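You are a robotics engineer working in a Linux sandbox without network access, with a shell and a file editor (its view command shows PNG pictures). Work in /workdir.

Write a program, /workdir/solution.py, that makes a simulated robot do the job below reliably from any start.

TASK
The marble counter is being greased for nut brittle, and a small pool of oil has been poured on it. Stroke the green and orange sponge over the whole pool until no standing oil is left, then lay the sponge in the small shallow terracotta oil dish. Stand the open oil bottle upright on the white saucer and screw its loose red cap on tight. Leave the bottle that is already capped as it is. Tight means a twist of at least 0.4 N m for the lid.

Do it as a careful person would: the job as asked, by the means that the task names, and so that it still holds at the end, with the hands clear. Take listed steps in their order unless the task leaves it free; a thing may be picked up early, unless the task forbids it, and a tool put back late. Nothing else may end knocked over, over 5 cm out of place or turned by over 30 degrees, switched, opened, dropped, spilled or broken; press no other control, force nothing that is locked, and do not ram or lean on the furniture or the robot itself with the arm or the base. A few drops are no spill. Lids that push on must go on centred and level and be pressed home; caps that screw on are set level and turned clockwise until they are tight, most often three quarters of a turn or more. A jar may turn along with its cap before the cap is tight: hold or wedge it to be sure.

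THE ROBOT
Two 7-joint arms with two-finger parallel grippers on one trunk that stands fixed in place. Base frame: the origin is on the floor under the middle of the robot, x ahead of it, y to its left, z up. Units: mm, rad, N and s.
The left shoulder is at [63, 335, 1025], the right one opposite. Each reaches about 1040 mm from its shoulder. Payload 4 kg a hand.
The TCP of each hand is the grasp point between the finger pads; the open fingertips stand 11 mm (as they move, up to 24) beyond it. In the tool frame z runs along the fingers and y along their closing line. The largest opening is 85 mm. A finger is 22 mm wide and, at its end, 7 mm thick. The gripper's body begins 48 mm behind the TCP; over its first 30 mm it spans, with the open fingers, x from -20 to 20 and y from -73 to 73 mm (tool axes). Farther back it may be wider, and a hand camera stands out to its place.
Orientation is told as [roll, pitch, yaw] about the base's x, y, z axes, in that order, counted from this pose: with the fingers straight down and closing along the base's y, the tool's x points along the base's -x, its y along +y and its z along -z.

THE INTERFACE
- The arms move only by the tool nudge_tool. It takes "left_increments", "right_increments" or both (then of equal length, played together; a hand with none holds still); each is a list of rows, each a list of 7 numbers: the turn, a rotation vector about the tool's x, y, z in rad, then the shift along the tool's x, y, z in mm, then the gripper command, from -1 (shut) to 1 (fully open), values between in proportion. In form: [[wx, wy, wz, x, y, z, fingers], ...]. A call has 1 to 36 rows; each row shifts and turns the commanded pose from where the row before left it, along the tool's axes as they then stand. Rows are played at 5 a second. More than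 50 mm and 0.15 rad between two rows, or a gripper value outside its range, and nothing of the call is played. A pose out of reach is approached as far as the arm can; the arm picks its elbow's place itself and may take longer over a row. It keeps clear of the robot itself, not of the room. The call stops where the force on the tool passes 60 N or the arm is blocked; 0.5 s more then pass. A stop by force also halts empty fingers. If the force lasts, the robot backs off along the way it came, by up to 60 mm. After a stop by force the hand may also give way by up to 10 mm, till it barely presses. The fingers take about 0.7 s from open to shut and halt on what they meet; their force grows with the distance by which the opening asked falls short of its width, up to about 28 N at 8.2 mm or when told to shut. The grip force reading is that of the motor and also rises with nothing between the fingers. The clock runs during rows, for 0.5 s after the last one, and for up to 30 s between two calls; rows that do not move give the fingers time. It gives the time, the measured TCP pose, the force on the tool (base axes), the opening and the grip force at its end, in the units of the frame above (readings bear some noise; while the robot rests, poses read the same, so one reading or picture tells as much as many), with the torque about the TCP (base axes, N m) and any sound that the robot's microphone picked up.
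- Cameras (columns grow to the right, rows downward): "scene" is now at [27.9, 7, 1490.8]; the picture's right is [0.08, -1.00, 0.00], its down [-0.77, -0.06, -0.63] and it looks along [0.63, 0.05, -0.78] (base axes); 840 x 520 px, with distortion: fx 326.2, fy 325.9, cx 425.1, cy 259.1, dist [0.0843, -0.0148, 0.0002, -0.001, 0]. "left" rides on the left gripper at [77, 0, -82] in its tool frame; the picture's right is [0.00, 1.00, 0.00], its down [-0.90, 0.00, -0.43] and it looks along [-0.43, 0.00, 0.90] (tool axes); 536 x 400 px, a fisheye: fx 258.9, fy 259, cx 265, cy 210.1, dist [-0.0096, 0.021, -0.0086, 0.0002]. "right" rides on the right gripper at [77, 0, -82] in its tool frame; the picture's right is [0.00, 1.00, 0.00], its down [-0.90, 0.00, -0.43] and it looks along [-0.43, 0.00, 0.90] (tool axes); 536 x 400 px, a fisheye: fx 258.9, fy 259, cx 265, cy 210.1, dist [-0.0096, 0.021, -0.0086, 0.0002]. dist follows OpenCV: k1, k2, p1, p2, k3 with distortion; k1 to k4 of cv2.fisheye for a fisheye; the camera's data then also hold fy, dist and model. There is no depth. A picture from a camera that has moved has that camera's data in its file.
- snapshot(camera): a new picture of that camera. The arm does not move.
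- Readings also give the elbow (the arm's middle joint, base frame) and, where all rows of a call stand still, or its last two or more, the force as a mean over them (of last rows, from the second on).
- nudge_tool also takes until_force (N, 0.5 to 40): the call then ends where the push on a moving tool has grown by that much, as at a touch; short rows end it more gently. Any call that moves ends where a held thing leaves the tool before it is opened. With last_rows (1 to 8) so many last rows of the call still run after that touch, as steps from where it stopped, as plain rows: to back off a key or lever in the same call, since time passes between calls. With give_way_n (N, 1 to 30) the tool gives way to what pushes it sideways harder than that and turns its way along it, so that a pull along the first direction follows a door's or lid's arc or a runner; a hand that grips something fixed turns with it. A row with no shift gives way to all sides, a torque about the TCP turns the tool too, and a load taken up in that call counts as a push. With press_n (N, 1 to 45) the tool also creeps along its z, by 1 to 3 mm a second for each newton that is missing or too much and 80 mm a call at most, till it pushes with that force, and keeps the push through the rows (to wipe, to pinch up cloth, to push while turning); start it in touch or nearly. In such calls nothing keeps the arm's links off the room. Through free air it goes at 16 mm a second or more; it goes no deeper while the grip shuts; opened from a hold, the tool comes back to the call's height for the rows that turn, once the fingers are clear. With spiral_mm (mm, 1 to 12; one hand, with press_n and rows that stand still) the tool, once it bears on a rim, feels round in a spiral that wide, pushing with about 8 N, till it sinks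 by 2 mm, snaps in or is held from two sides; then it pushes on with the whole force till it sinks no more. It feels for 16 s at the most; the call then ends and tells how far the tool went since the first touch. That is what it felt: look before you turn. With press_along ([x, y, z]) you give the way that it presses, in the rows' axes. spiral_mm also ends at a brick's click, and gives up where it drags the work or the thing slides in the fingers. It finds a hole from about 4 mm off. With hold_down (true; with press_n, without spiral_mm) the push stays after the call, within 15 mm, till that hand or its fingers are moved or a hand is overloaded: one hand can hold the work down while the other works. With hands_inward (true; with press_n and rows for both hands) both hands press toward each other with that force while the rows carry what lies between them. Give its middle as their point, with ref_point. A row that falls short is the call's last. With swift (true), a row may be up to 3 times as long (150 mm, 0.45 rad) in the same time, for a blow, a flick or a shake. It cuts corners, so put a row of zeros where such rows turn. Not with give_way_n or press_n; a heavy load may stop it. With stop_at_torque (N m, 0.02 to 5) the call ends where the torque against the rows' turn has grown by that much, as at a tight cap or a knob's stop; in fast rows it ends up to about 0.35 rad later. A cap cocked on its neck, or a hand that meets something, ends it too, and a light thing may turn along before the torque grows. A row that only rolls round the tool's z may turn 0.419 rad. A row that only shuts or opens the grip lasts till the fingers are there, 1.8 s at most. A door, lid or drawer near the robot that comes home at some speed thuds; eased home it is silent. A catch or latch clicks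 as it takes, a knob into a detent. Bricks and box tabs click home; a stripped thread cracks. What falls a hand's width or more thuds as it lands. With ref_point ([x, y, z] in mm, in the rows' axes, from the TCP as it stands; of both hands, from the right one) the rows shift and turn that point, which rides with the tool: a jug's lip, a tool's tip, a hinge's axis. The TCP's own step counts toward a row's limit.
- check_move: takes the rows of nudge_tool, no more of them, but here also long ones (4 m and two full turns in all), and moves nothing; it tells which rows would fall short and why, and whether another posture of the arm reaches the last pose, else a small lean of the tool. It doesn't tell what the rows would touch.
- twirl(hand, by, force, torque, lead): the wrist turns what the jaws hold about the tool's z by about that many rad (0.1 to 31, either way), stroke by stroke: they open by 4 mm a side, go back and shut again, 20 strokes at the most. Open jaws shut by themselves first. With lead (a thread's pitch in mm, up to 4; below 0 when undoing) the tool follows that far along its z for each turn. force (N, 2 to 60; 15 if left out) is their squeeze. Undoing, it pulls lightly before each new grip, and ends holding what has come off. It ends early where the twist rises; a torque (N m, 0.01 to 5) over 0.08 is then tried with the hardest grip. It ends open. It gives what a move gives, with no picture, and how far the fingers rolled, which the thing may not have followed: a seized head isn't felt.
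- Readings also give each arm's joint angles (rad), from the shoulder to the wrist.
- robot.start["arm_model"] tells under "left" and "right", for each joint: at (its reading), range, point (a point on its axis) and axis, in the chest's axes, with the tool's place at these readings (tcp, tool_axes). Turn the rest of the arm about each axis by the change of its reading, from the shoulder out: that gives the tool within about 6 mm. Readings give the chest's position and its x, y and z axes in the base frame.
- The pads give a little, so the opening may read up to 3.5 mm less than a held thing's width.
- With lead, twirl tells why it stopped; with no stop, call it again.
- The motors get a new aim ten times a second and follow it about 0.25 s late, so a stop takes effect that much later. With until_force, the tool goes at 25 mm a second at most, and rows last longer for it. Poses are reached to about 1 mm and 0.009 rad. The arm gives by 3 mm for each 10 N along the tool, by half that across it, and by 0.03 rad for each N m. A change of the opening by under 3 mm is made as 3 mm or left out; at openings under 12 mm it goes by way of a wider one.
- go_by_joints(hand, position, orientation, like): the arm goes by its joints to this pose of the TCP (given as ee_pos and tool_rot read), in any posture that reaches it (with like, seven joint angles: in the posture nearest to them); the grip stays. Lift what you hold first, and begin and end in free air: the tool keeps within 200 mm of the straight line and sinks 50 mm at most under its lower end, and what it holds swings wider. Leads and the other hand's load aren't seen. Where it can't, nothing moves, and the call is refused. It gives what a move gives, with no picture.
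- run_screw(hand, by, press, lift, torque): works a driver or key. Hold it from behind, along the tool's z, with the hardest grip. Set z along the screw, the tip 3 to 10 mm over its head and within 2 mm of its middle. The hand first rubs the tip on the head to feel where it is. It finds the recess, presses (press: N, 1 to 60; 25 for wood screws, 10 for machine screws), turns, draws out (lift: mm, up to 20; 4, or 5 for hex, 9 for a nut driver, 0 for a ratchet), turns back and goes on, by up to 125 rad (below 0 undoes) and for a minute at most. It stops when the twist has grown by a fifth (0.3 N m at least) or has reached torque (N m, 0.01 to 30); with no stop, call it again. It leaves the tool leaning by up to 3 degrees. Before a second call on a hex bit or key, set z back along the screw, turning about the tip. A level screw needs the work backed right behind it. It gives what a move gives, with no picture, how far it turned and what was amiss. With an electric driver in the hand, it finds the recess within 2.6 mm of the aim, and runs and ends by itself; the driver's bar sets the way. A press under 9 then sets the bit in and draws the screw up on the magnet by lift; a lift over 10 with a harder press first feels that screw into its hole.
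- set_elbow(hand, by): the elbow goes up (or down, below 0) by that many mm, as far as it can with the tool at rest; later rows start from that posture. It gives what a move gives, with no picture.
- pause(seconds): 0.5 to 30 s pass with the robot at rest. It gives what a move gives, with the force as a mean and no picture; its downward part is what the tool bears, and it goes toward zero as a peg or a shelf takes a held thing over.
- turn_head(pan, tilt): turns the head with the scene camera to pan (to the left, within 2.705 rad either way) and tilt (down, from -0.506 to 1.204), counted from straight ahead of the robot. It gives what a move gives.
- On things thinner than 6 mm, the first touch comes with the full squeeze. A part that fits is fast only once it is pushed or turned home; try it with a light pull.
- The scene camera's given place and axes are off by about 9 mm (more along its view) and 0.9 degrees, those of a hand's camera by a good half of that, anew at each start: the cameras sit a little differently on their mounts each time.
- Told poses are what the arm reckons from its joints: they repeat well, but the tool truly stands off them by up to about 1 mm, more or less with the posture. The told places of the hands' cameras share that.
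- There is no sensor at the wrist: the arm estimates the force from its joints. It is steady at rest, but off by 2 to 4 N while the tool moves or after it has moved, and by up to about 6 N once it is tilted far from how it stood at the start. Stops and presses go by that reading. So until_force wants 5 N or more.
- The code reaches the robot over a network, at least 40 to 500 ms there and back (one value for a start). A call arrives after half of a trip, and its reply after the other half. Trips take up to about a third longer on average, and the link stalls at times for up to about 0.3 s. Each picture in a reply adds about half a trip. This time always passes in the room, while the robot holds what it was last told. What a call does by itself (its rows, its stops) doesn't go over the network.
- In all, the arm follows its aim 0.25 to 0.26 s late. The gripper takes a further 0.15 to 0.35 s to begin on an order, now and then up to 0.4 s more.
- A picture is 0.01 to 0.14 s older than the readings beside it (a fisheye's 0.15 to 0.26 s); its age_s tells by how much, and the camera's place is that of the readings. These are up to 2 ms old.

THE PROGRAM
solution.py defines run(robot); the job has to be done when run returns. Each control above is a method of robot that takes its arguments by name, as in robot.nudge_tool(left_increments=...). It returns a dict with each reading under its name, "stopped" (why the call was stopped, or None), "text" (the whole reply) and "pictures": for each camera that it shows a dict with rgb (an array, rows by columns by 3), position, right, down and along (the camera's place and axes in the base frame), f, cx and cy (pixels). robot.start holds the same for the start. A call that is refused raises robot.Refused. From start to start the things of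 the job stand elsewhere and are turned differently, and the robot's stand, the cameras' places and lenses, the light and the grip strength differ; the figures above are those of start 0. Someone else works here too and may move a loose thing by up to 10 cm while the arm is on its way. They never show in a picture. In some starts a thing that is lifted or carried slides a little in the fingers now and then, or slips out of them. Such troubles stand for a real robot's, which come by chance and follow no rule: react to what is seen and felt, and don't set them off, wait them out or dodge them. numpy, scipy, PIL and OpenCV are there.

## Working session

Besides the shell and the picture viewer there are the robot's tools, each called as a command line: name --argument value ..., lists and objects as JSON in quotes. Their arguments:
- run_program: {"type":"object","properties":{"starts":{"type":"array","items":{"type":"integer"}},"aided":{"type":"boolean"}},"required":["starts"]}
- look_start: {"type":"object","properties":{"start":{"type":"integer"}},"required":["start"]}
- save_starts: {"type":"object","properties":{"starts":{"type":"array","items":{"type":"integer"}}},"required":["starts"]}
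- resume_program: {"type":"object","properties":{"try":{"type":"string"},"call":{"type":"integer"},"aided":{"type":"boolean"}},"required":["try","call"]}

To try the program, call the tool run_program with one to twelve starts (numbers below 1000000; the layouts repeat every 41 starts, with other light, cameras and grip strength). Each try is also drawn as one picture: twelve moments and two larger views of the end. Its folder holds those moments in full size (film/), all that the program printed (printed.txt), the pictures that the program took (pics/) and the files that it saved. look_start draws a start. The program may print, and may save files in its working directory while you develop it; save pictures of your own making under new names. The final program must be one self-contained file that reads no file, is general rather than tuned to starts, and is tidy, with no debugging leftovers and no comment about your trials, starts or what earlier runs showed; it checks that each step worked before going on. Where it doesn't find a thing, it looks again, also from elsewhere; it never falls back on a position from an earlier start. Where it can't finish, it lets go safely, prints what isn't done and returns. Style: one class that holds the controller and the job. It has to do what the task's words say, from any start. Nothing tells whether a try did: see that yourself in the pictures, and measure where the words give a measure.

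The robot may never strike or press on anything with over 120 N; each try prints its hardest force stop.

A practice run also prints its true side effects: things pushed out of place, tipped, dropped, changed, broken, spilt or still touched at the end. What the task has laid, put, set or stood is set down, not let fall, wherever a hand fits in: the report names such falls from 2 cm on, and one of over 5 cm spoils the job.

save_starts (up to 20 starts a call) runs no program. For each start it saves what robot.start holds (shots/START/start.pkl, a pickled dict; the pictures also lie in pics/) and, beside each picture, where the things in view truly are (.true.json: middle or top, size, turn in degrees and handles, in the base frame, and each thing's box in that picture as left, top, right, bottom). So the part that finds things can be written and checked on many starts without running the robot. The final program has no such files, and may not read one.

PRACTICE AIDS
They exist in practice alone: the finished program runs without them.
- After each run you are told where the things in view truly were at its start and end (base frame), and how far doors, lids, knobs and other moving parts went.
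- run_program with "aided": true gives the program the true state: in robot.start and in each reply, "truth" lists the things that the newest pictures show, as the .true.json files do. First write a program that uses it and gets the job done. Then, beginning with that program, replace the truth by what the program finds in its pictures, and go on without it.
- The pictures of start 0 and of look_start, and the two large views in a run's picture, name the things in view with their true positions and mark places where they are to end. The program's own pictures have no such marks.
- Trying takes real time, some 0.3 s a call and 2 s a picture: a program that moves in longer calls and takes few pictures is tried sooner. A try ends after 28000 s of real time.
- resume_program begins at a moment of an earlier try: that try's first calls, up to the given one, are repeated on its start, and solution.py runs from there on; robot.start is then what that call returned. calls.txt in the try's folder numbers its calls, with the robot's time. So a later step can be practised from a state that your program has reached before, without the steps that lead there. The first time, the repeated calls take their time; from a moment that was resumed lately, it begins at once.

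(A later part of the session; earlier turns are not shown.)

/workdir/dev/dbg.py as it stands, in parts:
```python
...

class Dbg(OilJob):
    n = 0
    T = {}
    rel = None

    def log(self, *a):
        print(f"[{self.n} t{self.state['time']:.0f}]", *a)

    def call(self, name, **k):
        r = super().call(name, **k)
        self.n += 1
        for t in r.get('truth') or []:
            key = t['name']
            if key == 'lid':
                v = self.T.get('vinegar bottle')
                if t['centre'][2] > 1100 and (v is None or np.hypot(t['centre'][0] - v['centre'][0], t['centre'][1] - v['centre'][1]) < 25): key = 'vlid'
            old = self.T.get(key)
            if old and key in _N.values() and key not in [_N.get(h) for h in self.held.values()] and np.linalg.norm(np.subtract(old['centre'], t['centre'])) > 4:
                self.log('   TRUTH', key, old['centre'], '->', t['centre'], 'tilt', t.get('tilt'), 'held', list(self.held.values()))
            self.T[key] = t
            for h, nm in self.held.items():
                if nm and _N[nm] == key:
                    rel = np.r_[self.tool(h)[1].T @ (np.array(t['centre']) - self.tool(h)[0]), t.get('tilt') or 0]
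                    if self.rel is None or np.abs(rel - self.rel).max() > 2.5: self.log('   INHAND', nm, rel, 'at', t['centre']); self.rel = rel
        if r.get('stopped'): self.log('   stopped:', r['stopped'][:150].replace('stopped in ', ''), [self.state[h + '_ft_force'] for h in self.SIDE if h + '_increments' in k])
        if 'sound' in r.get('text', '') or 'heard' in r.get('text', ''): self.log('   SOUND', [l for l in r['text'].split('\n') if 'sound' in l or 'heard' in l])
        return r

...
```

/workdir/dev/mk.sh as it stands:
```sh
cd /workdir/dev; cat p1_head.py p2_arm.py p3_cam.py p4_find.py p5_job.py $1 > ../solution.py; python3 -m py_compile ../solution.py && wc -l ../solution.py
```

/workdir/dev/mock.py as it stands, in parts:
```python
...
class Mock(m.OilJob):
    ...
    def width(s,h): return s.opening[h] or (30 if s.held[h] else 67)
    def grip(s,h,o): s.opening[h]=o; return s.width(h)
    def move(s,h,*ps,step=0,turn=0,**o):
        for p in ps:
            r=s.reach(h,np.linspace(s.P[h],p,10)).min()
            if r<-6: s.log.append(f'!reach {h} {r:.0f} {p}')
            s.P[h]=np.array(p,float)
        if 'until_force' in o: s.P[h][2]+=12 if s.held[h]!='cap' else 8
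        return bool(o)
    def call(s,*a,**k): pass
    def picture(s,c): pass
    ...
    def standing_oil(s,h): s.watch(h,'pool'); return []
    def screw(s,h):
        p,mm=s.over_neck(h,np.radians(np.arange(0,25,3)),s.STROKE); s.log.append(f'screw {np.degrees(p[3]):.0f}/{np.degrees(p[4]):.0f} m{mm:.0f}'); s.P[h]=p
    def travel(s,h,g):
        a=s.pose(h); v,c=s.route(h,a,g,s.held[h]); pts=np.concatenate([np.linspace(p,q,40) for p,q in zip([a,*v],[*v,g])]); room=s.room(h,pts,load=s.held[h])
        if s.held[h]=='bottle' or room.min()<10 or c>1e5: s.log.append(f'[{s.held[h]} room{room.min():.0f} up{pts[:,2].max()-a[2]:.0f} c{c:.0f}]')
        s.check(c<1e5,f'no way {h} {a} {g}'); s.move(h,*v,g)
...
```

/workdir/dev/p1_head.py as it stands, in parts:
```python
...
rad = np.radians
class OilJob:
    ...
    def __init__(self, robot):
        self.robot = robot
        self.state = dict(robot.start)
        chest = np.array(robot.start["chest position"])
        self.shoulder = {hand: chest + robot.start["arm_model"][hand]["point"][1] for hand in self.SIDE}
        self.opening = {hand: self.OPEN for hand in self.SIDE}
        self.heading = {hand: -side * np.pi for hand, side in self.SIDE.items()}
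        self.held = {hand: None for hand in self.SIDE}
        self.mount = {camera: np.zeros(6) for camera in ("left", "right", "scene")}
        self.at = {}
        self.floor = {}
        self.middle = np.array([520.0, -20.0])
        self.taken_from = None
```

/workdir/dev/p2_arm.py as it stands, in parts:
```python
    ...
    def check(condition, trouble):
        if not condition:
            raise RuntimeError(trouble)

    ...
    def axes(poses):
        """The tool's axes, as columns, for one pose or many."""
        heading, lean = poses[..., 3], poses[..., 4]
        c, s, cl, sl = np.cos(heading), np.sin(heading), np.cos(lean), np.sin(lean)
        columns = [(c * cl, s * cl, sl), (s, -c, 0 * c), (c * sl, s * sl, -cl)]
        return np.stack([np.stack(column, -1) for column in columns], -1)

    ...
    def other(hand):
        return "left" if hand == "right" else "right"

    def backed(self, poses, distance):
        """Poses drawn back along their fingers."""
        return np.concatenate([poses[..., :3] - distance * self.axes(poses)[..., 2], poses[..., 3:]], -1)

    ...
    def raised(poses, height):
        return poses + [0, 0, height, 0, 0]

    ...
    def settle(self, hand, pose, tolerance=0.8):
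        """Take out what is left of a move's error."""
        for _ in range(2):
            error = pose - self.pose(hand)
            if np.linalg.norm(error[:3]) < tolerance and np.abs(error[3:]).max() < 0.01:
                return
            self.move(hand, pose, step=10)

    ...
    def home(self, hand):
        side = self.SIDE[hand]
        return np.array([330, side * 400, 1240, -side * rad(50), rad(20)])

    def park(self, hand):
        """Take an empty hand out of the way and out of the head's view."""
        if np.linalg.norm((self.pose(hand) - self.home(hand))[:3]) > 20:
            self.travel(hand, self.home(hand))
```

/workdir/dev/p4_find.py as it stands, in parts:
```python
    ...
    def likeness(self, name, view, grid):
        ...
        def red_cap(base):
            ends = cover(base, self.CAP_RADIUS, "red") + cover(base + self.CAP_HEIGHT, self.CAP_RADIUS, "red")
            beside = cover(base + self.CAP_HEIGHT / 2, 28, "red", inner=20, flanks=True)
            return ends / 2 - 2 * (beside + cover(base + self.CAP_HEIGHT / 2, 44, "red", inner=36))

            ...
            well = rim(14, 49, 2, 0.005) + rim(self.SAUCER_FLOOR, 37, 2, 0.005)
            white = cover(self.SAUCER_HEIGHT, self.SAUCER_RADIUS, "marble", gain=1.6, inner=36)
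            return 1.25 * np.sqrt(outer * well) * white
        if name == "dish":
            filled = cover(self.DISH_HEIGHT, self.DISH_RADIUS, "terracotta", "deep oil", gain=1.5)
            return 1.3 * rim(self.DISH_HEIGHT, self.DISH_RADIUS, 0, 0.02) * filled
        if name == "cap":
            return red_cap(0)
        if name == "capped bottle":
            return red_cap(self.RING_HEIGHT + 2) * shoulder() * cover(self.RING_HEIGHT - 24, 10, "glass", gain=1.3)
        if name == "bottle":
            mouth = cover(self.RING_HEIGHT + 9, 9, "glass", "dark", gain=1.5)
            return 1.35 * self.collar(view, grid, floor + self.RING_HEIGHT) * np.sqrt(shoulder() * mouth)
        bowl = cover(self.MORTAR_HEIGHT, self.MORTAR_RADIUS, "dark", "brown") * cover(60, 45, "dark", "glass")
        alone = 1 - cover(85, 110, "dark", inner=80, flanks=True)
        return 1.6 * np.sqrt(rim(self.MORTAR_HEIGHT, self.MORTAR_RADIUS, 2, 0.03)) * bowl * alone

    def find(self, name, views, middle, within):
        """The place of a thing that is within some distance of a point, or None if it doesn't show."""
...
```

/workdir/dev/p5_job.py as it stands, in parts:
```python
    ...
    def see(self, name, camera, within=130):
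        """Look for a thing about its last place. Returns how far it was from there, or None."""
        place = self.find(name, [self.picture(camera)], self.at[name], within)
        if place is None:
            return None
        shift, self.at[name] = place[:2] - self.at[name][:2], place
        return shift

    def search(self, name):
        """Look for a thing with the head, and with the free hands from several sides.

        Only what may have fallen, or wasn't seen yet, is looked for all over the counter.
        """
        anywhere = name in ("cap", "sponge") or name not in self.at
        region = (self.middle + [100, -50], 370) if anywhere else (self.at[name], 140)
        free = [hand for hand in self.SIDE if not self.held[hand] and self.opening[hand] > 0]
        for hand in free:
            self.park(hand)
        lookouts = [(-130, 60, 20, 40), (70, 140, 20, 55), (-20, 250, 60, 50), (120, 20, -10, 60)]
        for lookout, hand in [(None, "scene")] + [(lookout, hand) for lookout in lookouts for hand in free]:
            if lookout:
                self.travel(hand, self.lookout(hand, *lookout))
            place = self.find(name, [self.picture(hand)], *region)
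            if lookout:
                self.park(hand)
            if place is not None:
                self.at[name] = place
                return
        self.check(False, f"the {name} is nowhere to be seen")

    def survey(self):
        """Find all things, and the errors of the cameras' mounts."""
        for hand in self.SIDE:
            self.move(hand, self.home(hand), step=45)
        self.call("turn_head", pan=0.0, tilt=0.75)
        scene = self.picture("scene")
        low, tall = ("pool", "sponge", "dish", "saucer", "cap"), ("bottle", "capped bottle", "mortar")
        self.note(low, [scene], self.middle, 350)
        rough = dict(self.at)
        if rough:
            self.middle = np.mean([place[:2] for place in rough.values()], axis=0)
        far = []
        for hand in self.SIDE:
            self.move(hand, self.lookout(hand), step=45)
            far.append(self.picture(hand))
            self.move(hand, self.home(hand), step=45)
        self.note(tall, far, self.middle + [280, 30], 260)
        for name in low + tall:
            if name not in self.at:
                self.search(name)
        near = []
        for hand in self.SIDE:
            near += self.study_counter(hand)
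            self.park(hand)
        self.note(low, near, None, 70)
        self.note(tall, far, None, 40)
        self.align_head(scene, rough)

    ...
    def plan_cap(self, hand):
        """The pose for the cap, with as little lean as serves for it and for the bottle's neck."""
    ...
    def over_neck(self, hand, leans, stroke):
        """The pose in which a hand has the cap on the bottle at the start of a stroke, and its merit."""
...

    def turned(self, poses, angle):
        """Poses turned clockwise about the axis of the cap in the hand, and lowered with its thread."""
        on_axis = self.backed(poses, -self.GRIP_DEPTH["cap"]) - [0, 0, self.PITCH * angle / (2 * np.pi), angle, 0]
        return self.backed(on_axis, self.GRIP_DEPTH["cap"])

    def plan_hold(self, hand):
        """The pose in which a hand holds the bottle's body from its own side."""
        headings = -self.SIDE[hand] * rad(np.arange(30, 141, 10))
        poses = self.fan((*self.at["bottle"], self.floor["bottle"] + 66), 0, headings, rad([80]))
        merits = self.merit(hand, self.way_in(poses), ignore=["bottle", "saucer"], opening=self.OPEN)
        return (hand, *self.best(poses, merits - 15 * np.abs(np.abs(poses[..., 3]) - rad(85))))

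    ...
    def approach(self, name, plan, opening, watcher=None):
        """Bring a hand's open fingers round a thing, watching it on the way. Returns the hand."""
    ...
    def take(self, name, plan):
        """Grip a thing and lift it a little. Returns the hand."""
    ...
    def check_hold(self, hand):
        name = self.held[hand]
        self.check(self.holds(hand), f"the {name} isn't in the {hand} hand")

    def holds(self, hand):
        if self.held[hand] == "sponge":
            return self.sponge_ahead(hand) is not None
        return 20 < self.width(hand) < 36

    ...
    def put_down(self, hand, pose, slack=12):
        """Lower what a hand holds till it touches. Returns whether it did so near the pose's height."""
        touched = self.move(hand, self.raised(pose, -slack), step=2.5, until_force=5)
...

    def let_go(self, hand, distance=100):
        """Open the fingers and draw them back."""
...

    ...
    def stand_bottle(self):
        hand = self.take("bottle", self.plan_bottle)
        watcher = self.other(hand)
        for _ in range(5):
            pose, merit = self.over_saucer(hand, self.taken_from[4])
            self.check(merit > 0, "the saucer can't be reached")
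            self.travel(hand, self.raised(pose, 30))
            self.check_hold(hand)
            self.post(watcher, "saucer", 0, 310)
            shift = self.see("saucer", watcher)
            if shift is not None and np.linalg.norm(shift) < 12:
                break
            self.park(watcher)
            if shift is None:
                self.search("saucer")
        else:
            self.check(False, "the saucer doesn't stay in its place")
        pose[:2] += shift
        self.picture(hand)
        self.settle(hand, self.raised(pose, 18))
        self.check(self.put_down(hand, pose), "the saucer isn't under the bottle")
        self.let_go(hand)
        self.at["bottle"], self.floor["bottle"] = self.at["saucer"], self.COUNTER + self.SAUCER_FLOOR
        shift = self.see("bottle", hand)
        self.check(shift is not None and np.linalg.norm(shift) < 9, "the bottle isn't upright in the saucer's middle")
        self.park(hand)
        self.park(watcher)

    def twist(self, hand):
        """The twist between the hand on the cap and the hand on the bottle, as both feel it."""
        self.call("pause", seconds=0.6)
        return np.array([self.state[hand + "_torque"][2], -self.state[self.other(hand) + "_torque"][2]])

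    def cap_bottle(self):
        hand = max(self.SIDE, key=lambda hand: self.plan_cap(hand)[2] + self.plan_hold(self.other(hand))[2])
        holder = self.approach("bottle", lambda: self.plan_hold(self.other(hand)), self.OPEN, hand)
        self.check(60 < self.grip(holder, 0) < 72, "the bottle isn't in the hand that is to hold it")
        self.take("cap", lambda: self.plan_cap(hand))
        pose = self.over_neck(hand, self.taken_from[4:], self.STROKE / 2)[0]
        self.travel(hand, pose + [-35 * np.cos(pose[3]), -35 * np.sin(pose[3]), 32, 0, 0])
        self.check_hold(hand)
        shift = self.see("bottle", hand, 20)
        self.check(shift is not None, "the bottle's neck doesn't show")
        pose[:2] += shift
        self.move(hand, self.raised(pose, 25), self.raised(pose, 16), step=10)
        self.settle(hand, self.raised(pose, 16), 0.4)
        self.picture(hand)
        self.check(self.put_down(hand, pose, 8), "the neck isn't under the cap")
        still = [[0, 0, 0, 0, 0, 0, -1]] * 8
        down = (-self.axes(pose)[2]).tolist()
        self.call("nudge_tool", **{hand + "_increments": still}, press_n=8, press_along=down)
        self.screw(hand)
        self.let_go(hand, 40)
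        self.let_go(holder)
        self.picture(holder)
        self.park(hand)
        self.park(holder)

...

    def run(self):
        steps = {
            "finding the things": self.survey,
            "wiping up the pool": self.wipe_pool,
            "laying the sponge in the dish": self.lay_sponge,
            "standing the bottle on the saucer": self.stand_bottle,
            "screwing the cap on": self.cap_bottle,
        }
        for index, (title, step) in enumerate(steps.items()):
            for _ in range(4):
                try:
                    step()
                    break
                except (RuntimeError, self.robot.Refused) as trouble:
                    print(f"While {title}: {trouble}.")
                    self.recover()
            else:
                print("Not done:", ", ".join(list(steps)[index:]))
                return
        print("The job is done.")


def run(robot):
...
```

```bash
cd /workdir/dev; python3 - <<'E'
s=open('p5_job.py').read()
a=s.index('    def search(self, name):'); b=s.index('    def survey(self):')
s=s[:a]+'''    def search(self, name):
        """Look for a thing with the head, then with the free hands from several sides.

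        It is looked for near its last place first, and then all over the counter.
        """
        free = [hand for hand in self.SIDE if not self.held[hand] and self.opening[hand] > 0]
        for hand in free:
            self.park(hand)
        everywhere, views = (self.middle + [100, -50], 370), []
        region = (self.at[name], 140) if name in self.at else everywhere
        lookouts = [(-130, 60, 20, 40), (70, 140, 20, 55), (-20, 250, 60, 50), (120, 20, -10, 60)]
        for lookout, camera in [(None, "scene")] + [(lookout, hand) for lookout in lookouts for hand in free]:
            if lookout:
                self.travel(camera, self.lookout(camera, *lookout))
            views.append(self.picture(camera))
            if lookout:
                self.park(camera)
            place = self.find(name, views[-1:], *region)
            if place is None and len(views) > 2:
                place = self.find(name, views[-2:], *everywhere)
            if place is not None:
                self.at[name] = place
                return
        self.check(False, f"the {name} is nowhere to be seen")

'''+s[b:]
a=s.index('    def cap_bottle(self):'); b=s.index('    def run(self):')
s=s[:a]+'''    def hold_bottle(self):
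        """Grip the bottle's body with one hand. Returns the other hand, which is left for the cap."""
        def merit(hand):
            for_cap = self.plan_turn(hand) if self.capped else self.plan_cap(hand)
            return for_cap[2] + self.plan_hold(self.other(hand))[2]

        hand = max(self.SIDE, key=merit)
        holder = self.approach("bottle", lambda: self.plan_hold(self.other(hand)), self.OPEN, hand)
        self.check(60 < self.grip(holder, 0) < 72, "the bottle isn't in the hand that is to hold it")
        return hand

    def set_cap(self, hand):
        """Fetch the cap, set it level on the neck and press it down to the thread."""
        self.take("cap", lambda: self.plan_cap(hand))
        pose = self.over_neck(hand, self.taken_from[4:], self.STROKE / 2)[0]
        self.travel(hand, pose + [-35 * np.cos(pose[3]), -35 * np.sin(pose[3]), 32, 0, 0])
        self.check_hold(hand)
        shift = self.see("bottle", hand, 20)
        self.check(shift is not None, "the bottle's neck doesn't show")
        pose[:2] += shift
        self.move(hand, self.raised(pose, 25), self.raised(pose, 14), step=10)
        self.settle(hand, self.raised(pose, 14), 0.4)
        self.check(self.put_down(hand, pose, 8), "the neck isn't under the cap")
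        self.check_hold(hand)
        self.held[hand], self.capped = None, True
        del self.at["cap"]
        still, down = [[0, 0, 0, 0, 0, 0, -1]] * 8, (-self.axes(pose)[2]).tolist()
        self.call("nudge_tool", **{hand + "_increments": still}, press_n=8, press_along=down)

    def cap_bottle(self):
        hand = self.hold_bottle()
        if self.capped:
            self.approach("bottle", lambda: self.plan_turn(hand), self.READY["cap"])
            self.grip(hand, 0)
            self.screw(hand, self.STROKE)
        else:
            self.set_cap(hand)
            self.screw(hand, self.STROKE / 2)
        self.grip(hand, self.READY["cap"])
        self.move(hand, self.raised(self.pose(hand), 45), step=12)
        self.let_go(self.other(hand))
        shift = self.see("bottle", hand, 20)
        self.check(shift is not None and np.linalg.norm(shift) < 9, "the capped bottle isn't upright in its place")
        self.park(hand)
        self.park(self.other(hand))

    def screw(self, hand, first_stroke):
        """Turn the cap stroke by stroke till both hands feel that it is tight."""
        _, begin, merit = self.plan_turn(hand)
        self.check(merit > 0, "there is no room to turn the cap")
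        depth = self.GRIP_DEPTH["cap"]
        for stroke in [first_stroke] + [self.STROKE] * 7:
            self.check(26 < self.width(hand) < 36, "the cap isn't between the fingers")
            rest, first = self.twist(hand), self.pose(hand)
            arc = [self.turned(first, angle) for angle in np.linspace(0, stroke, 7)[1:]]
            if self.move(hand, *arc, turn=0.075, stop_at_torque=0.35):
                for _ in range(6):
                    if (self.twist(hand) - rest).mean() > self.TIGHT:
                        return
                    self.move(hand, self.turned(self.pose(hand), 0.08), turn=0.04)
            self.grip(hand, 46)
            now = self.backed(self.pose(hand), -depth)
            again = np.r_[self.at["bottle"], now[2], begin[3:]]
            self.move(hand, *self.backed(np.linspace(now, again, 4)[1:], depth), turn=0.14)
            self.settle(hand, self.backed(again, depth), 0.5)
            self.grip(hand, 0)
        self.check(False, "the cap doesn't get tight")

    def recover(self):
        """Set down what is still held where it was taken, and take both hands away."""
        hands = sorted(self.SIDE, key=lambda hand: -self.pose(hand)[2])
        for hand in hands:
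            name = self.held[hand]
            if name and self.holds(hand):
                self.move(hand, self.raised(self.pose(hand), 10), step=6)
                self.travel(hand, self.raised(self.taken_from, 14))
                self.put_down(hand, self.taken_from)
            elif name:
                self.at[name], self.floor[name] = np.r_[self.pose(hand)[:2], self.at[name][2:]], self.COUNTER
            if np.linalg.norm((self.pose(hand) - self.home(hand))[:3]) > 20:
                self.let_go(hand)
        for hand in hands:
            self.park(hand)

'''+s[b:]
s=s.replace('''    def turned(self, poses, angle):''','''    def plan_turn(self, hand):
        """The pose in which a hand grips the cap on the bottle for a full stroke."""
        return (hand, *self.over_neck(hand, rad(np.arange(0, 25, 3)), self.STROKE))

    def turned(self, poses, angle):''')
s=s.replace('''        self.picture(hand)
        self.settle(hand, self.raised(pose, 18))''','''        self.settle(hand, self.raised(pose, 18))''')
open('p5_job.py','w').write(s)
s=open('p1_head.py').read()
s=s.replace("        self.taken_from = None\n","        self.taken_from = None\n        self.capped = False\n")
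open('p1_head.py','w').write(s)
s=open('p4_find.py').read()
s=s.replace('''        if name == "capped bottle":''','''        if name == "bottle" and self.capped:
            return red_cap(self.BOTTLE_HEIGHT - 12)
        if name == "capped bottle":''')
open('p4_find.py','w').write(s)
s=open('dbg.py').read()
s=s.replace('''class Dbg(OilJob):
''','''class Abort(Exception):
    pass


class Dbg(OilJob):
    searches = 0
    troubles = 0

    def search(self, name):
        self.searches += 1; self.log('SEARCH', name)
        if self.searches > 3: raise Abort('searches')
        return super().search(name)

    def recover(self):
        self.troubles += 1
        if self.troubles > 2: raise Abort('troubles')
        return super().recover()

    def set_cap(self, hand):
        super().set_cap(hand); self.log('pressed', self.pose(hand)[:3], np.degrees(self.pose(hand)[3:]), self.state[hand + '_ft_force'])

''')
s=s.replace('''        self.n += 1
''','''        self.n += 1
        if self.state['time'] > 480: raise Abort('time')
''')
s=s.replace('''    def twist(self, hand):
        t =''','''    def picture(self, c):
        v = super().picture(c)
        if 'cap' in self.held.values() or self.capped: self.log('   lid', self.T.get('lid', {}).get('centre'), 'vlid', self.T.get('vlid', {}).get('centre'), 'bottle', self.T.get('oil bottle', {}).get('centre'), self.T.get('oil bottle', {}).get('tilt'), 'pose', self.pose(c)[:3] if c != 'scene' else '')
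        return v

    def twist(self, hand):
        t =''')
open('dbg.py','w').write(s)
s=open('mock.py').read()
s=s.replace("def screw(s,h):","def screw(s,h,*a):")
open('mock.py','w').write(s)
E
sh mk.sh dbg.py; export OMP_NUM_THREADS=1; timeout 560 python3 mock.py 0 | cut -c1-330
```

```text
1175 ../solution.py
0 b[753.  29.] 9s sponge:l -101/15 m209 bottle:l -60/66 m186 [bottle room18 up39 c573] bottle:r 90/80 m144 cap:l -20/18 m140 screw 0/9 m123
1 b[830.  12.] 11s sponge:l -100/10 m217 bottle:l -30/51 m154 [bottle room18 up71 c1867] bottle:l -140/80 m119 cap:r 0/0 m186 screw 90/0 m134
2 b[896. 114.] 9s sponge:l -90/5 m226 [sponge room10 up45 c691] bottle:l -35/54 m149 [bottle room15 up121 c2169] bottle:r 100/80 m141 cap:l -30/15 m153 screw 0/6 m126
3 b[774. -17.] 9s sponge:r 31/10 m226 [sponge room8 up27 c348] bottle:r 5/66 m185 [bottle room18 up43 c670] bottle:r 90/80 m143 cap:l -30/30 m133 screw -10/18 m119
4 b[938.  53.] 11s sponge:r 74/5 m229 bottle:l -15/63 m150 [bottle room12 up120 c2276] bottle:l -100/80 m115 cap:r 0/6 m172 screw 130/0 m129
5 b[862.  49.] 12s sponge:r 6/5 m228 bottle:l -20/57 m157 [bottle room12 up77 c2055] bottle:l -100/80 m115 cap:r 0/0 m182 screw 130/0 m129
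6 b[743. 110.] 10s sponge:r 19/20 m220 [sponge room10 up28 c282] bottle:r 20/66 m186 [bottle room18 up41 c598] bottle:r 90/80 m144 cap:l -20/18 m140 screw 0/9 m123
7 b[794. -82.] 10s sponge:r 74/30 m205 bottle:r 0/66 m186 [bottle room18 up45 c629] bottle:l -90/80 m119 cap:r 10/12 m160 screw 80/0 m128
8 b[805. -50.] 10s sponge:r 102/25 m216 bottle:r 40/63 m183 [bottle room18 up51 c1094] bottle:l -90/80 m118 cap:r 70/12 m126 screw 80/0 m128
9 b[912. 132.] 8s sponge:r 38/15 m224 bottle:l -5/57 m159 [bottle room12 up68 c1895] bottle:l -130/80 m117 cap:r 10/9 m172 screw 100/0 m133
10 b[739. 123.] 9s sponge:r 2/15 m202 bottle:r 20/66 m186 [bottle room18 up40 c649] bottle:r 90/80 m144 cap:l -30/30 m133 screw 0/24 m110
11 b[685. -20.] 11s sponge:l 7/0 m216 bottle:l -35/60 m185 [bottle room18 up47 c571] bottle:l -110/80 m118 cap:r 0/3 m180 screw 120/0 m131
12 b[929. 108.] 9s sponge:l -87/15 m223 bottle:l 0/54 m151 [bottle room12 up97 c2113] bottle:r 100/80 m141 cap:l -30/15 m154 screw -30/6 m128
13 b[960.  60.] 8s sponge:r 50/25 m219 bottle:r 30/87 m146 [bottle room12 up141 c2288] bottle:r 90/80 m144 cap:l -30/18 m145 screw -10/15 m120
14 b[746. -76.] 8s sponge:l -65/10 m226 bottle:l -65/60 m185 [bottle room18 up39 c758] bottle:l -130/80 m117 cap:r 10/9 m173 screw 100/0 m133
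15 b[880.  56.] 11s sponge:r -90/5 m223 bottle:l -15/60 m160 [bottle room12 up78 c2033] bottle:l -100/80 m115 cap:r 0/0 m182 screw 130/0 m129
16 b[696.  -9.] 8s sponge:r -12/10 m229 bottle:r 0/66 m185 [bottle room18 up45 c763] bottle:r 100/80 m141 cap:l -30/15 m146 screw -10/12 m123
17 b[ 811. -111.] 11s sponge:r 47/25 m219 bottle:r 0/66 m186 [bottle room18 up36 c652] bottle:l -80/80 m119 cap:r 10/15 m153 screw 80/3 m127
18 b[876. 123.] 11s sponge:l 16/0 m234 bottle:l 0/54 m167 [bottle room12 up83 c1878] bottle:l -130/80 m117 cap:r 0/3 m183 [cap room10 up213 c1399] screw 100/0 m133
19 b[934.  64.] 10s sponge:r 29/20 m223 bottle:l -15/63 m155 [bottle room12 up77 c1900] bottle:l -130/80 m115 cap:r 0/6 m175 [cap room10 up213 c1387] screw 100/0 m132
20 b[743.  29.] 9s sponge:l -109/10 m206 bottle:l -30/60 m185 [bottle room18 up40 c762] bottle:r 100/80 m141 cap:l -30/15 m154 screw 0/6 m126
21 b[665.  27.] 9s sponge:l -42/0 m233 bottle:l -90/66 m186 [bottle room18 up47 c501] bottle:r 100/80 m141 cap:l -30/15 m154 screw -30/9 m127
22 b[859.  74.] 13s sponge:r 69/15 m216 bottle:r 45/69 m147 [bottle room11 up109 c2195] bottle:l -100/80 m119 cap:r 0/3 m179 screw 130/0 m130
23 b[ 747. -121.] 12s sponge:r -3/10 m228 bottle:r -15/66 m184 [bottle room18 up46 c733] bottle:l -100/80 m116 cap:r 0/6 m172 screw 130/0 m129
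24 b[779. -26.] 11s sponge:r 25/20 m223 bottle:r 5/66 m185 [bottle room18 up39 c650] bottle:l -90/80 m119 cap:r 10/15 m157 screw 80/0 m128
25 b[711. -52.] 12s sponge:l -87/0 m229 bottle:l -5/60 m185 [bottle room16 up47 c690] bottle:l -120/80 m118 cap:r 0/3 m182 screw 110/0 m132
26 b[702. -58.] 12s sponge:r 69/5 m229 bottle:r -5/66 m184 [bottle room18 up41 c839] bottle:l -100/80 m114 cap:r 0/3 m179 screw 130/0 m130
27 b[748. -90.] 10s sponge:r 109/20 m208 bottle:r -5/66 m185 [bottle room18 up38 c707] bottle:l -90/80 m117 cap:r 0/6 m170 screw 80/0 m128
28 b[795. -74.] 9s sponge:l -39/15 m222 bottle:r 40/66 m185 [bottle room18 up46 c792] bottle:r 90/80 m144 cap:l -20/18 m140 screw 0/6 m124
29 b[897.  60.] 9s sponge:l -1/10 m228 bottle:l -35/54 m146 [bottle room18 up68 c2006] bottle:r 100/80 m141 cap:l -30/15 m146 screw -30/9 m125
```

run_program --starts '[1,2,3,4,5,6]' --aided true

```text
start 1: the program ran to its end; ended at 456 s after 252 calls; force stops 0; side effects: none; picture: runs/016_start1/film.png
truly, at the start (base frame, mm): polishing pad middle [423.0, -107.0, 946.0]; board oil dish middle [599.0, -5.0, 941.0], turned -112.0 degrees; oil bottle middle [830.0, 12.0, 1029.0], turned 178.0 degrees; saucer middle [287.0, -145.0, 938.0], turned -79.0 degrees; hob front left knob middle [390.0, 160.0, 950.0], turned to 0.0 degrees (shut 0.0, open 160.0); hob back left knob middle [510.0, 160.0, 950.0], turned to 0.0 degrees (shut 0.0, open 160.0); curtain ring middle [232.0, 121.0, 870.0], slid to 0.0 (shut 0.0, open 160.0); curtain ring middle [232.0, 212.0, 870.0], slid to 0.0 (shut 0.0, open 241.0); hob back right knob middle [630.0, 160.0, 950.0], turned to 0.0 degrees (shut 0.0, open 160.0); lid middle [620.0, -150.0, 938.0], turned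 -90.0 degrees; lid middle [737.0, 36.0, 1123.0], turned -80.0 degrees; curtain ring middle [232.0, 344.0, 870.0], slid to 0.0 (shut 0.0, open 321.0)
truly, at the end (base frame, mm): polishing pad middle [599.0, -5.0, 968.0]; board oil dish middle [599.0, -5.0, 941.0], turned -112.0 degrees; oil bottle middle [279.0, -141.0, 1034.0], turned 143.0 degrees; saucer middle [287.0, -145.0, 938.0], turned -79.0 degrees; lid middle [279.0, -141.0, 1129.0], turned 77.0 degrees; hob front left knob middle [390.0, 160.0, 950.0], turned to 0.0 degrees (shut 0.0, open 160.0); curtain ring middle [232.0, 448.0, 870.0], slid to 0.0 (shut 0.0, open 401.0); curtain ring middle [232.0, 344.0, 870.0], slid to 0.0 (shut 0.0, open 321.0); hob back left knob middle [510.0, 160.0, 950.0], turned to 0.0 degrees (shut 0.0, open 160.0); curtain ring middle [232.0, 567.0, 870.0], slid to 0.0 (shut 0.0, open 481.0); curtain ring middle [232.0, 212.0, 870.0], slid to 0.0 (shut 0.0, open 241.0)
truly, parts that move: hob front left knob turns from 0 (shut) to 160 (open) degrees: 0 at the start, 0 to 0 on the way, 0 at the end; hob back left knob turns from 0 (shut) to 160 (open) degrees: 0 at the start, 0 to 0 on the way, 0 at the end; curtain ring slides from 0 (shut) to 160 (open) mm: 0 at the start, 0 to 0 on the way, 0 at the end; curtain ring slides from 0 (shut) to 241 (open) mm: 0 at the start, 0 to 0 on the way, 0 at the end; hob back right knob turns from 0 (shut) to 160 (open) degrees: 0 at the start, 0 to 0 on the way, 0 at the end; curtain ring slides from 0 (shut) to 321 (open) mm: 0 at the start, 0 to 0 on the way, 0 at the end; curtain ring slides from 0 (shut) to 401 (open) mm: 0 at the start, 0 to 0 on the way, 0 at the end; curtain ring slides from 0 (shut) to 481 (open) mm: 0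 at the start, 0 to 0 on the way, 0 at the end

start 2: the program ran to its end; ended at 383 s after 195 calls; force stops 0; side effects: oil bottle is still touched; oil bottle/cap is still touched; picture: runs/016_start2/film.png
truly, at the start (base frame, mm): polishing pad middle [540.0, -40.0, 946.0]; board oil dish middle [553.0, 80.0, 941.0], turned -89.0 degrees; oil bottle middle [896.0, 114.0, 1029.0], turned 11.0 degrees; saucer middle [383.0, -45.0, 938.0], turned 118.0 degrees; hob front left knob middle [440.0, 260.0, 950.0], turned to 0.0 degrees (shut 0.0, open 160.0); hob back left knob middle [560.0, 260.0, 950.0], turned to 0.0 degrees (shut 0.0, open 160.0); curtain ring middle [282.0, 85.0, 870.0], slid to 0.0 (shut 0.0, open 80.0); curtain ring middle [282.0, 221.0, 870.0], slid to 0.0 (shut 0.0, open 160.0); curtain ring middle [282.0, 312.0, 870.0], slid to 0.0 (shut 0.0, open 241.0); lid middle [670.0, -50.0, 938.0], turned -90.0 degrees
truly, at the end (base frame, mm): polishing pad middle [552.0, 78.0, 968.0]; board oil dish middle [553.0, 80.0, 941.0], turned -89.0 degrees; oil bottle middle [381.0, -48.0, 1034.0], turned -14.0 degrees; saucer middle [383.0, -45.0, 938.0], turned 118.0 degrees; lid middle [360.0, -21.0, 1162.0], turned -110.0 degrees; curtain ring middle [282.0, 85.0, 870.0], slid to 0.0 (shut 0.0, open 80.0); curtain ring middle [282.0, 221.0, 870.0], slid to 0.0 (shut 0.0, open 160.0); hob front left knob middle [440.0, 260.0, 950.0], turned to 0.0 degrees (shut 0.0, open 160.0); hob back left knob middle [560.0, 260.0, 950.0], turned to 0.0 degrees (shut 0.0, open 160.0); curtain ring middle [282.0, -282.0, 700.0], slid to 0.0 (shut 0.0, open 80.0); curtain ring middle [282.0, 312.0, 870.0], slid to 0.0 (shut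 0.0, open 241.0); hob back right knob middle [680.0, 260.0, 950.0], turned to 0.0 degrees (shut 0.0, open 160.0); vinegar bottle middle [787.0, 136.0, 1029.0], turned -80.0 degrees
truly, parts that move: hob front left knob turns from 0 (shut) to 160 (open) degrees: 0 at the start, 0 to 0 on the way, 0 at the end; hob back left knob turns from 0 (shut) to 160 (open) degrees: 0 at the start, 0 to 0 on the way, 0 at the end; curtain ring slides from 0 (shut) to 80 (open) mm: 0 at the start, 0 to 0 on the way, 0 at the end; curtain ring slides from 0 (shut) to 160 (open) mm: 0 at the start, 0 to 0 on the way, 0 at the end; curtain ring slides from 0 (shut) to 241 (open) mm: 0 at the start, 0 to 0 on the way, 0 at the end; curtain ring slides from 0 (shut) to 321 (open) mm: 0 at the start, 0 to 0 on the way, 0 at the end; curtain ring slides from 0 (shut) to 401 (open) mm: 0 at the start, 0 to 0 on the way, 0 at the end; hob back right knob turns from 0 (shut) to 160 (open) degrees: 0 at the start, 0 to 0 on the way, 0 at the end

start 3: the program ran to its end; ended at 406 s after 192 calls; force stops 0; side effects: oil bottle is still touched; oil bottle/cap is still touched; picture: runs/016_start3/film.png
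truly, at the start (base frame, mm): polishing pad middle [617.0, -121.0, 946.0]; board oil dish middle [572.0, 59.0, 941.0], turned -169.0 degrees; oil bottle middle [774.0, -17.0, 1029.0], turned 156.0 degrees; saucer middle [385.0, -109.0, 938.0], turned 8.0 degrees; hob front left knob middle [490.0, 210.0, 950.0], turned to 0.0 degrees (shut 0.0, open 160.0); curtain ring middle [332.0, 171.0, 870.0], slid to 0.0 (shut 0.0, open 160.0); curtain ring middle [332.0, 35.0, 870.0], slid to 0.0 (shut 0.0, open 80.0); hob back left knob middle [610.0, 210.0, 950.0], turned to 0.0 degrees (shut 0.0, open 160.0); curtain ring middle [332.0, 262.0, 870.0], slid to 0.0 (shut 0.0, open 241.0)
truly, at the end (base frame, mm): polishing pad middle [571.0, 57.0, 968.0]; board oil dish middle [572.0, 59.0, 941.0], turned -169.0 degrees; oil bottle middle [389.0, -104.0, 1034.0], turned -126.0 degrees; saucer middle [385.0, -109.0, 938.0], turned 8.0 degrees; lid middle [402.0, -133.0, 1161.0], turned 15.0 degrees; curtain ring middle [332.0, 35.0, 870.0], slid to 0.0 (shut 0.0, open 80.0); curtain ring middle [332.0, 171.0, 870.0], slid to 0.0 (shut 0.0, open 160.0); hob front left knob middle [490.0, 210.0, 950.0], turned to 0.0 degrees (shut 0.0, open 160.0); curtain ring middle [332.0, -332.0, 700.0], slid to 0.0 (shut 0.0, open 80.0); hob back left knob middle [610.0, 210.0, 950.0], turned to 0.0 degrees (shut 0.0, open 160.0); curtain ring middle [332.0, 262.0, 870.0], slid to 0.0 (shut 0.0, open 241.0)
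truly, parts that move: hob front left knob turns from 0 (shut) to 160 (open) degrees: 0 at the start, 0 to 0 on the way, 0 at the end; curtain ring slides from 0 (shut) to 160 (open) mm: 0 at the start, 0 to 0 on the way, 0 at the end; curtain ring slides from 0 (shut) to 80 (open) mm: 0 at the start, 0 to 0 on the way, 0 at the end; hob back left knob turns from 0 (shut) to 160 (open) degrees: 0 at the start, 0 to 0 on the way, 0 at the end; curtain ring slides from 0 (shut) to 241 (open) mm: 0 at the start, 0 to 0 on the way, 0 at the end; curtain ring slides from 0 (shut) to 321 (open) mm: 0 at the start, 0 to 0 on the way, 0 at the end; curtain ring slides from 0 (shut) to 401 (open) mm: 0 at the start, 0 to 0 on the way, 0 at the end; curtain ring slides from 0 (shut) to 481 (open) mm: 0 at the start, 0 to 0 on the way, 0 at the end

start 4: the program ran to its end; ended at 273 s after 145 calls; force stops 0; side effects: oil bottle is still touched; picture: runs/016_start4/film.png
truly, at the start (base frame, mm): polishing pad middle [562.0, -131.0, 946.0]; board oil dish middle [544.0, 7.0, 941.0], turned -4.0 degrees; oil bottle middle [938.0, 53.0, 1029.0], turned -44.0 degrees; saucer middle [365.0, -145.0, 938.0], turned -90.0 degrees; hob front left knob middle [440.0, 160.0, 950.0], turned to 0.0 degrees (shut 0.0, open 160.0); hob back left knob middle [560.0, 160.0, 950.0], turned to 0.0 degrees (shut 0.0, open 160.0); curtain ring middle [282.0, 121.0, 870.0], slid to 0.0 (shut 0.0, open 160.0); curtain ring middle [282.0, -15.0, 870.0], slid to 0.0 (shut 0.0, open 80.0); lid middle [670.0, -150.0, 938.0], turned -90.0 degrees; hob back right knob middle [680.0, 160.0, 950.0], turned to 0.0 degrees (shut 0.0, open 160.0)
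truly, at the end (base frame, mm): polishing pad middle [544.0, 5.0, 968.0]; board oil dish middle [544.0, 7.0, 941.0], turned -4.0 degrees; oil bottle middle [362.0, -134.0, 1034.0], turned -87.0 degrees; saucer middle [365.0, -145.0, 938.0], turned -90.0 degrees; hob front left knob middle [440.0, 160.0, 950.0], turned to 0.0 degrees (shut 0.0, open 160.0); curtain ring middle [282.0, -15.0, 870.0], slid to 0.0 (shut 0.0, open 80.0); curtain ring middle [282.0, 121.0, 870.0], slid to 0.0 (shut 0.0, open 160.0); hob back left knob middle [560.0, 160.0, 950.0], turned to 0.0 degrees (shut 0.0, open 160.0); curtain ring middle [282.0, 212.0, 870.0], slid to 0.0 (shut 0.0, open 241.0); lid middle [670.0, -150.0, 938.0], turned -90.0 degrees; hob back right knob middle [680.0, 160.0, 950.0], turned to 0.0 degrees (shut 0.0, open 160.0); curtain ring middle [282.0, 344.0, 870.0], slid to 0.0 (shut 0.0, open 321.0); vinegar bottle middle [787.0, 36.0, 1029.0], turned -80.0 degrees; lid middle [787.0, 36.0, 1123.0], turned -80.0 degrees
truly, parts that move: hob front left knob turns from 0 (shut) to 160 (open) degrees: 0 at the start, 0 to 0 on the way, 0 at the end; hob back left knob turns from 0 (shut) to 160 (open) degrees: 0 at the start, 0 to 0 on the way, 0 at the end; curtain ring slides from 0 (shut) to 160 (open) mm: 0 at the start, 0 to 0 on the way, 0 at the end; curtain ring slides from 0 (shut) to 80 (open) mm: 0 at the start, 0 to 0 on the way, 0 at the end; hob back right knob turns from 0 (shut) to 160 (open) degrees: 0 at the start, 0 to 0 on the way, 0 at the end; curtain ring slides from 0 (shut) to 562 (open) mm: 0 at the start, 0 to 0 on the way, 0 at the end; curtain ring slides from 0 (shut) to 401 (open) mm: 0 at the start, 0 to 0 on the way, 0 at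 the end; curtain ring slides from 0 (shut) to 321 (open) mm: 0 at the start, 0 to 0 on the way, 0 at the end

start 5: the program ran to its end; ended at 220 s after 115 calls; force stops 0; side effects: none; picture: runs/016_start5/film.png
truly, at the start (base frame, mm): polishing pad middle [523.0, -123.0, 946.0]; board oil dish middle [568.0, 2.0, 941.0], turned -99.0 degrees; oil bottle middle [862.0, 49.0, 1029.0], turned -100.0 degrees; saucer middle [348.0, -136.0, 938.0], turned 78.0 degrees; hob front left knob middle [390.0, 160.0, 950.0], turned to 0.0 degrees (shut 0.0, open 160.0); hob back left knob middle [510.0, 160.0, 950.0], turned to 0.0 degrees (shut 0.0, open 160.0); curtain ring middle [232.0, 121.0, 870.0], slid to 0.0 (shut 0.0, open 160.0); lid middle [737.0, 36.0, 1123.0], turned -80.0 degrees; hob back right knob middle [630.0, 160.0, 950.0], turned to 0.0 degrees (shut 0.0, open 160.0); curtain ring middle [232.0, -15.0, 870.0], slid to 0.0 (shut 0.0, open 80.0); lid middle [620.0, -150.0, 938.0], turned -90.0 degrees; vinegar bottle middle [737.0, 36.0, 1029.0], turned -80.0 degrees
truly, at the end (base frame, mm): polishing pad middle [564.0, -1.0, 968.0]; board oil dish middle [568.0, 2.0, 941.0], turned -99.0 degrees; oil bottle middle [349.0, -138.0, 1034.0], turned -145.0 degrees; saucer middle [348.0, -136.0, 938.0], turned 78.0 degrees; hob front left knob middle [390.0, 160.0, 950.0], turned to 0.0 degrees (shut 0.0, open 160.0); hob back left knob middle [510.0, 160.0, 950.0], turned to 0.0 degrees (shut 0.0, open 160.0); curtain ring middle [232.0, -15.0, 870.0], slid to 0.0 (shut 0.0, open 80.0); lid middle [620.0, -150.0, 938.0], turned -90.0 degrees; curtain ring middle [232.0, 121.0, 870.0], slid to 0.0 (shut 0.0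, open 160.0); hob back right knob middle [630.0, 160.0, 950.0], turned to 0.0 degrees (shut 0.0, open 160.0); vinegar bottle middle [737.0, 36.0, 1029.0], turned -80.0 degrees; lid middle [737.0, 36.0, 1123.0], turned -80.0 degrees; curtain ring middle [232.0, 212.0, 870.0], slid to 0.0 (shut 0.0, open 241.0); hob front right knob middle [750.0, 160.0, 950.0], turned to 0.0 degrees (shut 0.0, open 160.0); stone mortar middle [825.0, -115.0, 988.0], turned -90.0 degrees; pestle middle [834.0, -152.0, 1046.0], turned -78.0 degrees
truly, parts that move: hob front left knob turns from 0 (shut) to 160 (open) degrees: 0 at the start, 0 to 0 on the way, 0 at the end; hob back left knob turns from 0 (shut) to 160 (open) degrees: 0 at the start, 0 to 0 on the way, 0 at the end; curtain ring slides from 0 (shut) to 160 (open) mm: 0 at the start, 0 to 0 on the way, 0 at the end; hob back right knob turns from 0 (shut) to 160 (open) degrees: 0 at the start, 0 to 0 on the way, 0 at the end; curtain ring slides from 0 (shut) to 80 (open) mm: 0 at the start, 0 to 0 on the way, 0 at the end; curtain ring slides from 0 (shut) to 401 (open) mm: 0 at the start, 0 to 0 on the way, 0 at the end; curtain ring slides from 0 (shut) to 321 (open) mm: 0 at the start, 0 to 0 on the way, 0 at the end; curtain ring slides from 0 (shut) to 481 (open) mm: 0 at the start, 0 to 0 on the way, 0 at the end

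start 6: the program ran to its end; ended at 349 s after 192 calls; force stops 0; side effects: oil bottle is still touched; oil bottle/cap is still touched; picture: runs/016_start6/film.png
truly, at the start (base frame, mm): polishing pad middle [619.0, -45.0, 946.0]; board oil dish middle [581.0, 136.0, 941.0], turned 65.0 degrees; oil bottle middle [743.0, 110.0, 1029.0], turned -5.0 degrees; saucer middle [415.0, -45.0, 938.0], turned -90.0 degrees; hob front left knob middle [490.0, 260.0, 950.0], turned to 0.0 degrees (shut 0.0, open 160.0); curtain ring middle [332.0, 221.0, 870.0], slid to 0.0 (shut 0.0, open 160.0); curtain ring middle [332.0, 312.0, 870.0], slid to 0.0 (shut 0.0, open 241.0); curtain ring middle [332.0, 85.0, 870.0], slid to 0.0 (shut 0.0, open 80.0); hob back left knob middle [610.0, 260.0, 950.0], turned to 0.0 degrees (shut 0.0, open 160.0)
truly, at the end (base frame, mm): polishing pad middle [581.0, 136.0, 968.0]; board oil dish middle [581.0, 136.0, 941.0], turned 65.0 degrees; oil bottle middle [413.0, -44.0, 1034.0], turned 46.0 degrees; saucer middle [415.0, -45.0, 938.0], turned -90.0 degrees; lid middle [395.0, -17.0, 1162.0], turned -119.0 degrees; curtain ring middle [332.0, 85.0, 870.0], slid to 0.0 (shut 0.0, open 80.0); curtain ring middle [332.0, 221.0, 870.0], slid to 0.0 (shut 0.0, open 160.0); hob front left knob middle [490.0, 260.0, 950.0], turned to 0.0 degrees (shut 0.0, open 160.0); hob back left knob middle [610.0, 260.0, 950.0], turned to 0.0 degrees (shut 0.0, open 160.0); curtain ring middle [332.0, 312.0, 870.0], slid to 0.0 (shut 0.0, open 241.0); curtain ring middle [332.0, -282.0, 700.0], slid to 0.0 (shut 0.0, open 80.0); hob back right knob middle [730.0, 260.0, 950.0], turned to 0.0 degrees (shut 0.0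, open 160.0)
truly, parts that move: hob front left knob turns from 0 (shut) to 160 (open) degrees: 0 at the start, 0 to 0 on the way, 0 at the end; curtain ring slides from 0 (shut) to 160 (open) mm: 0 at the start, 0 to 0 on the way, 0 at the end; curtain ring slides from 0 (shut) to 241 (open) mm: 0 at the start, 0 to 0 on the way, 0 at the end; curtain ring slides from 0 (shut) to 80 (open) mm: 0 at the start, 0 to 0 on the way, 0 at the end; hob back left knob turns from 0 (shut) to 160 (open) degrees: 0 at the start, 0 to 0 on the way, 0 at the end; curtain ring slides from 0 (shut) to 321 (open) mm: 0 at the start, 0 to 0 on the way, 0 at the end; curtain ring slides from 0 (shut) to 401 (open) mm: 0 at the start, 0 to 0 on the way, 0 at the end; hob back right knob turns from 0 (shut) to 160 (open) degrees: 0 at the start, 0 to 0 on the way, 0 at the end
```

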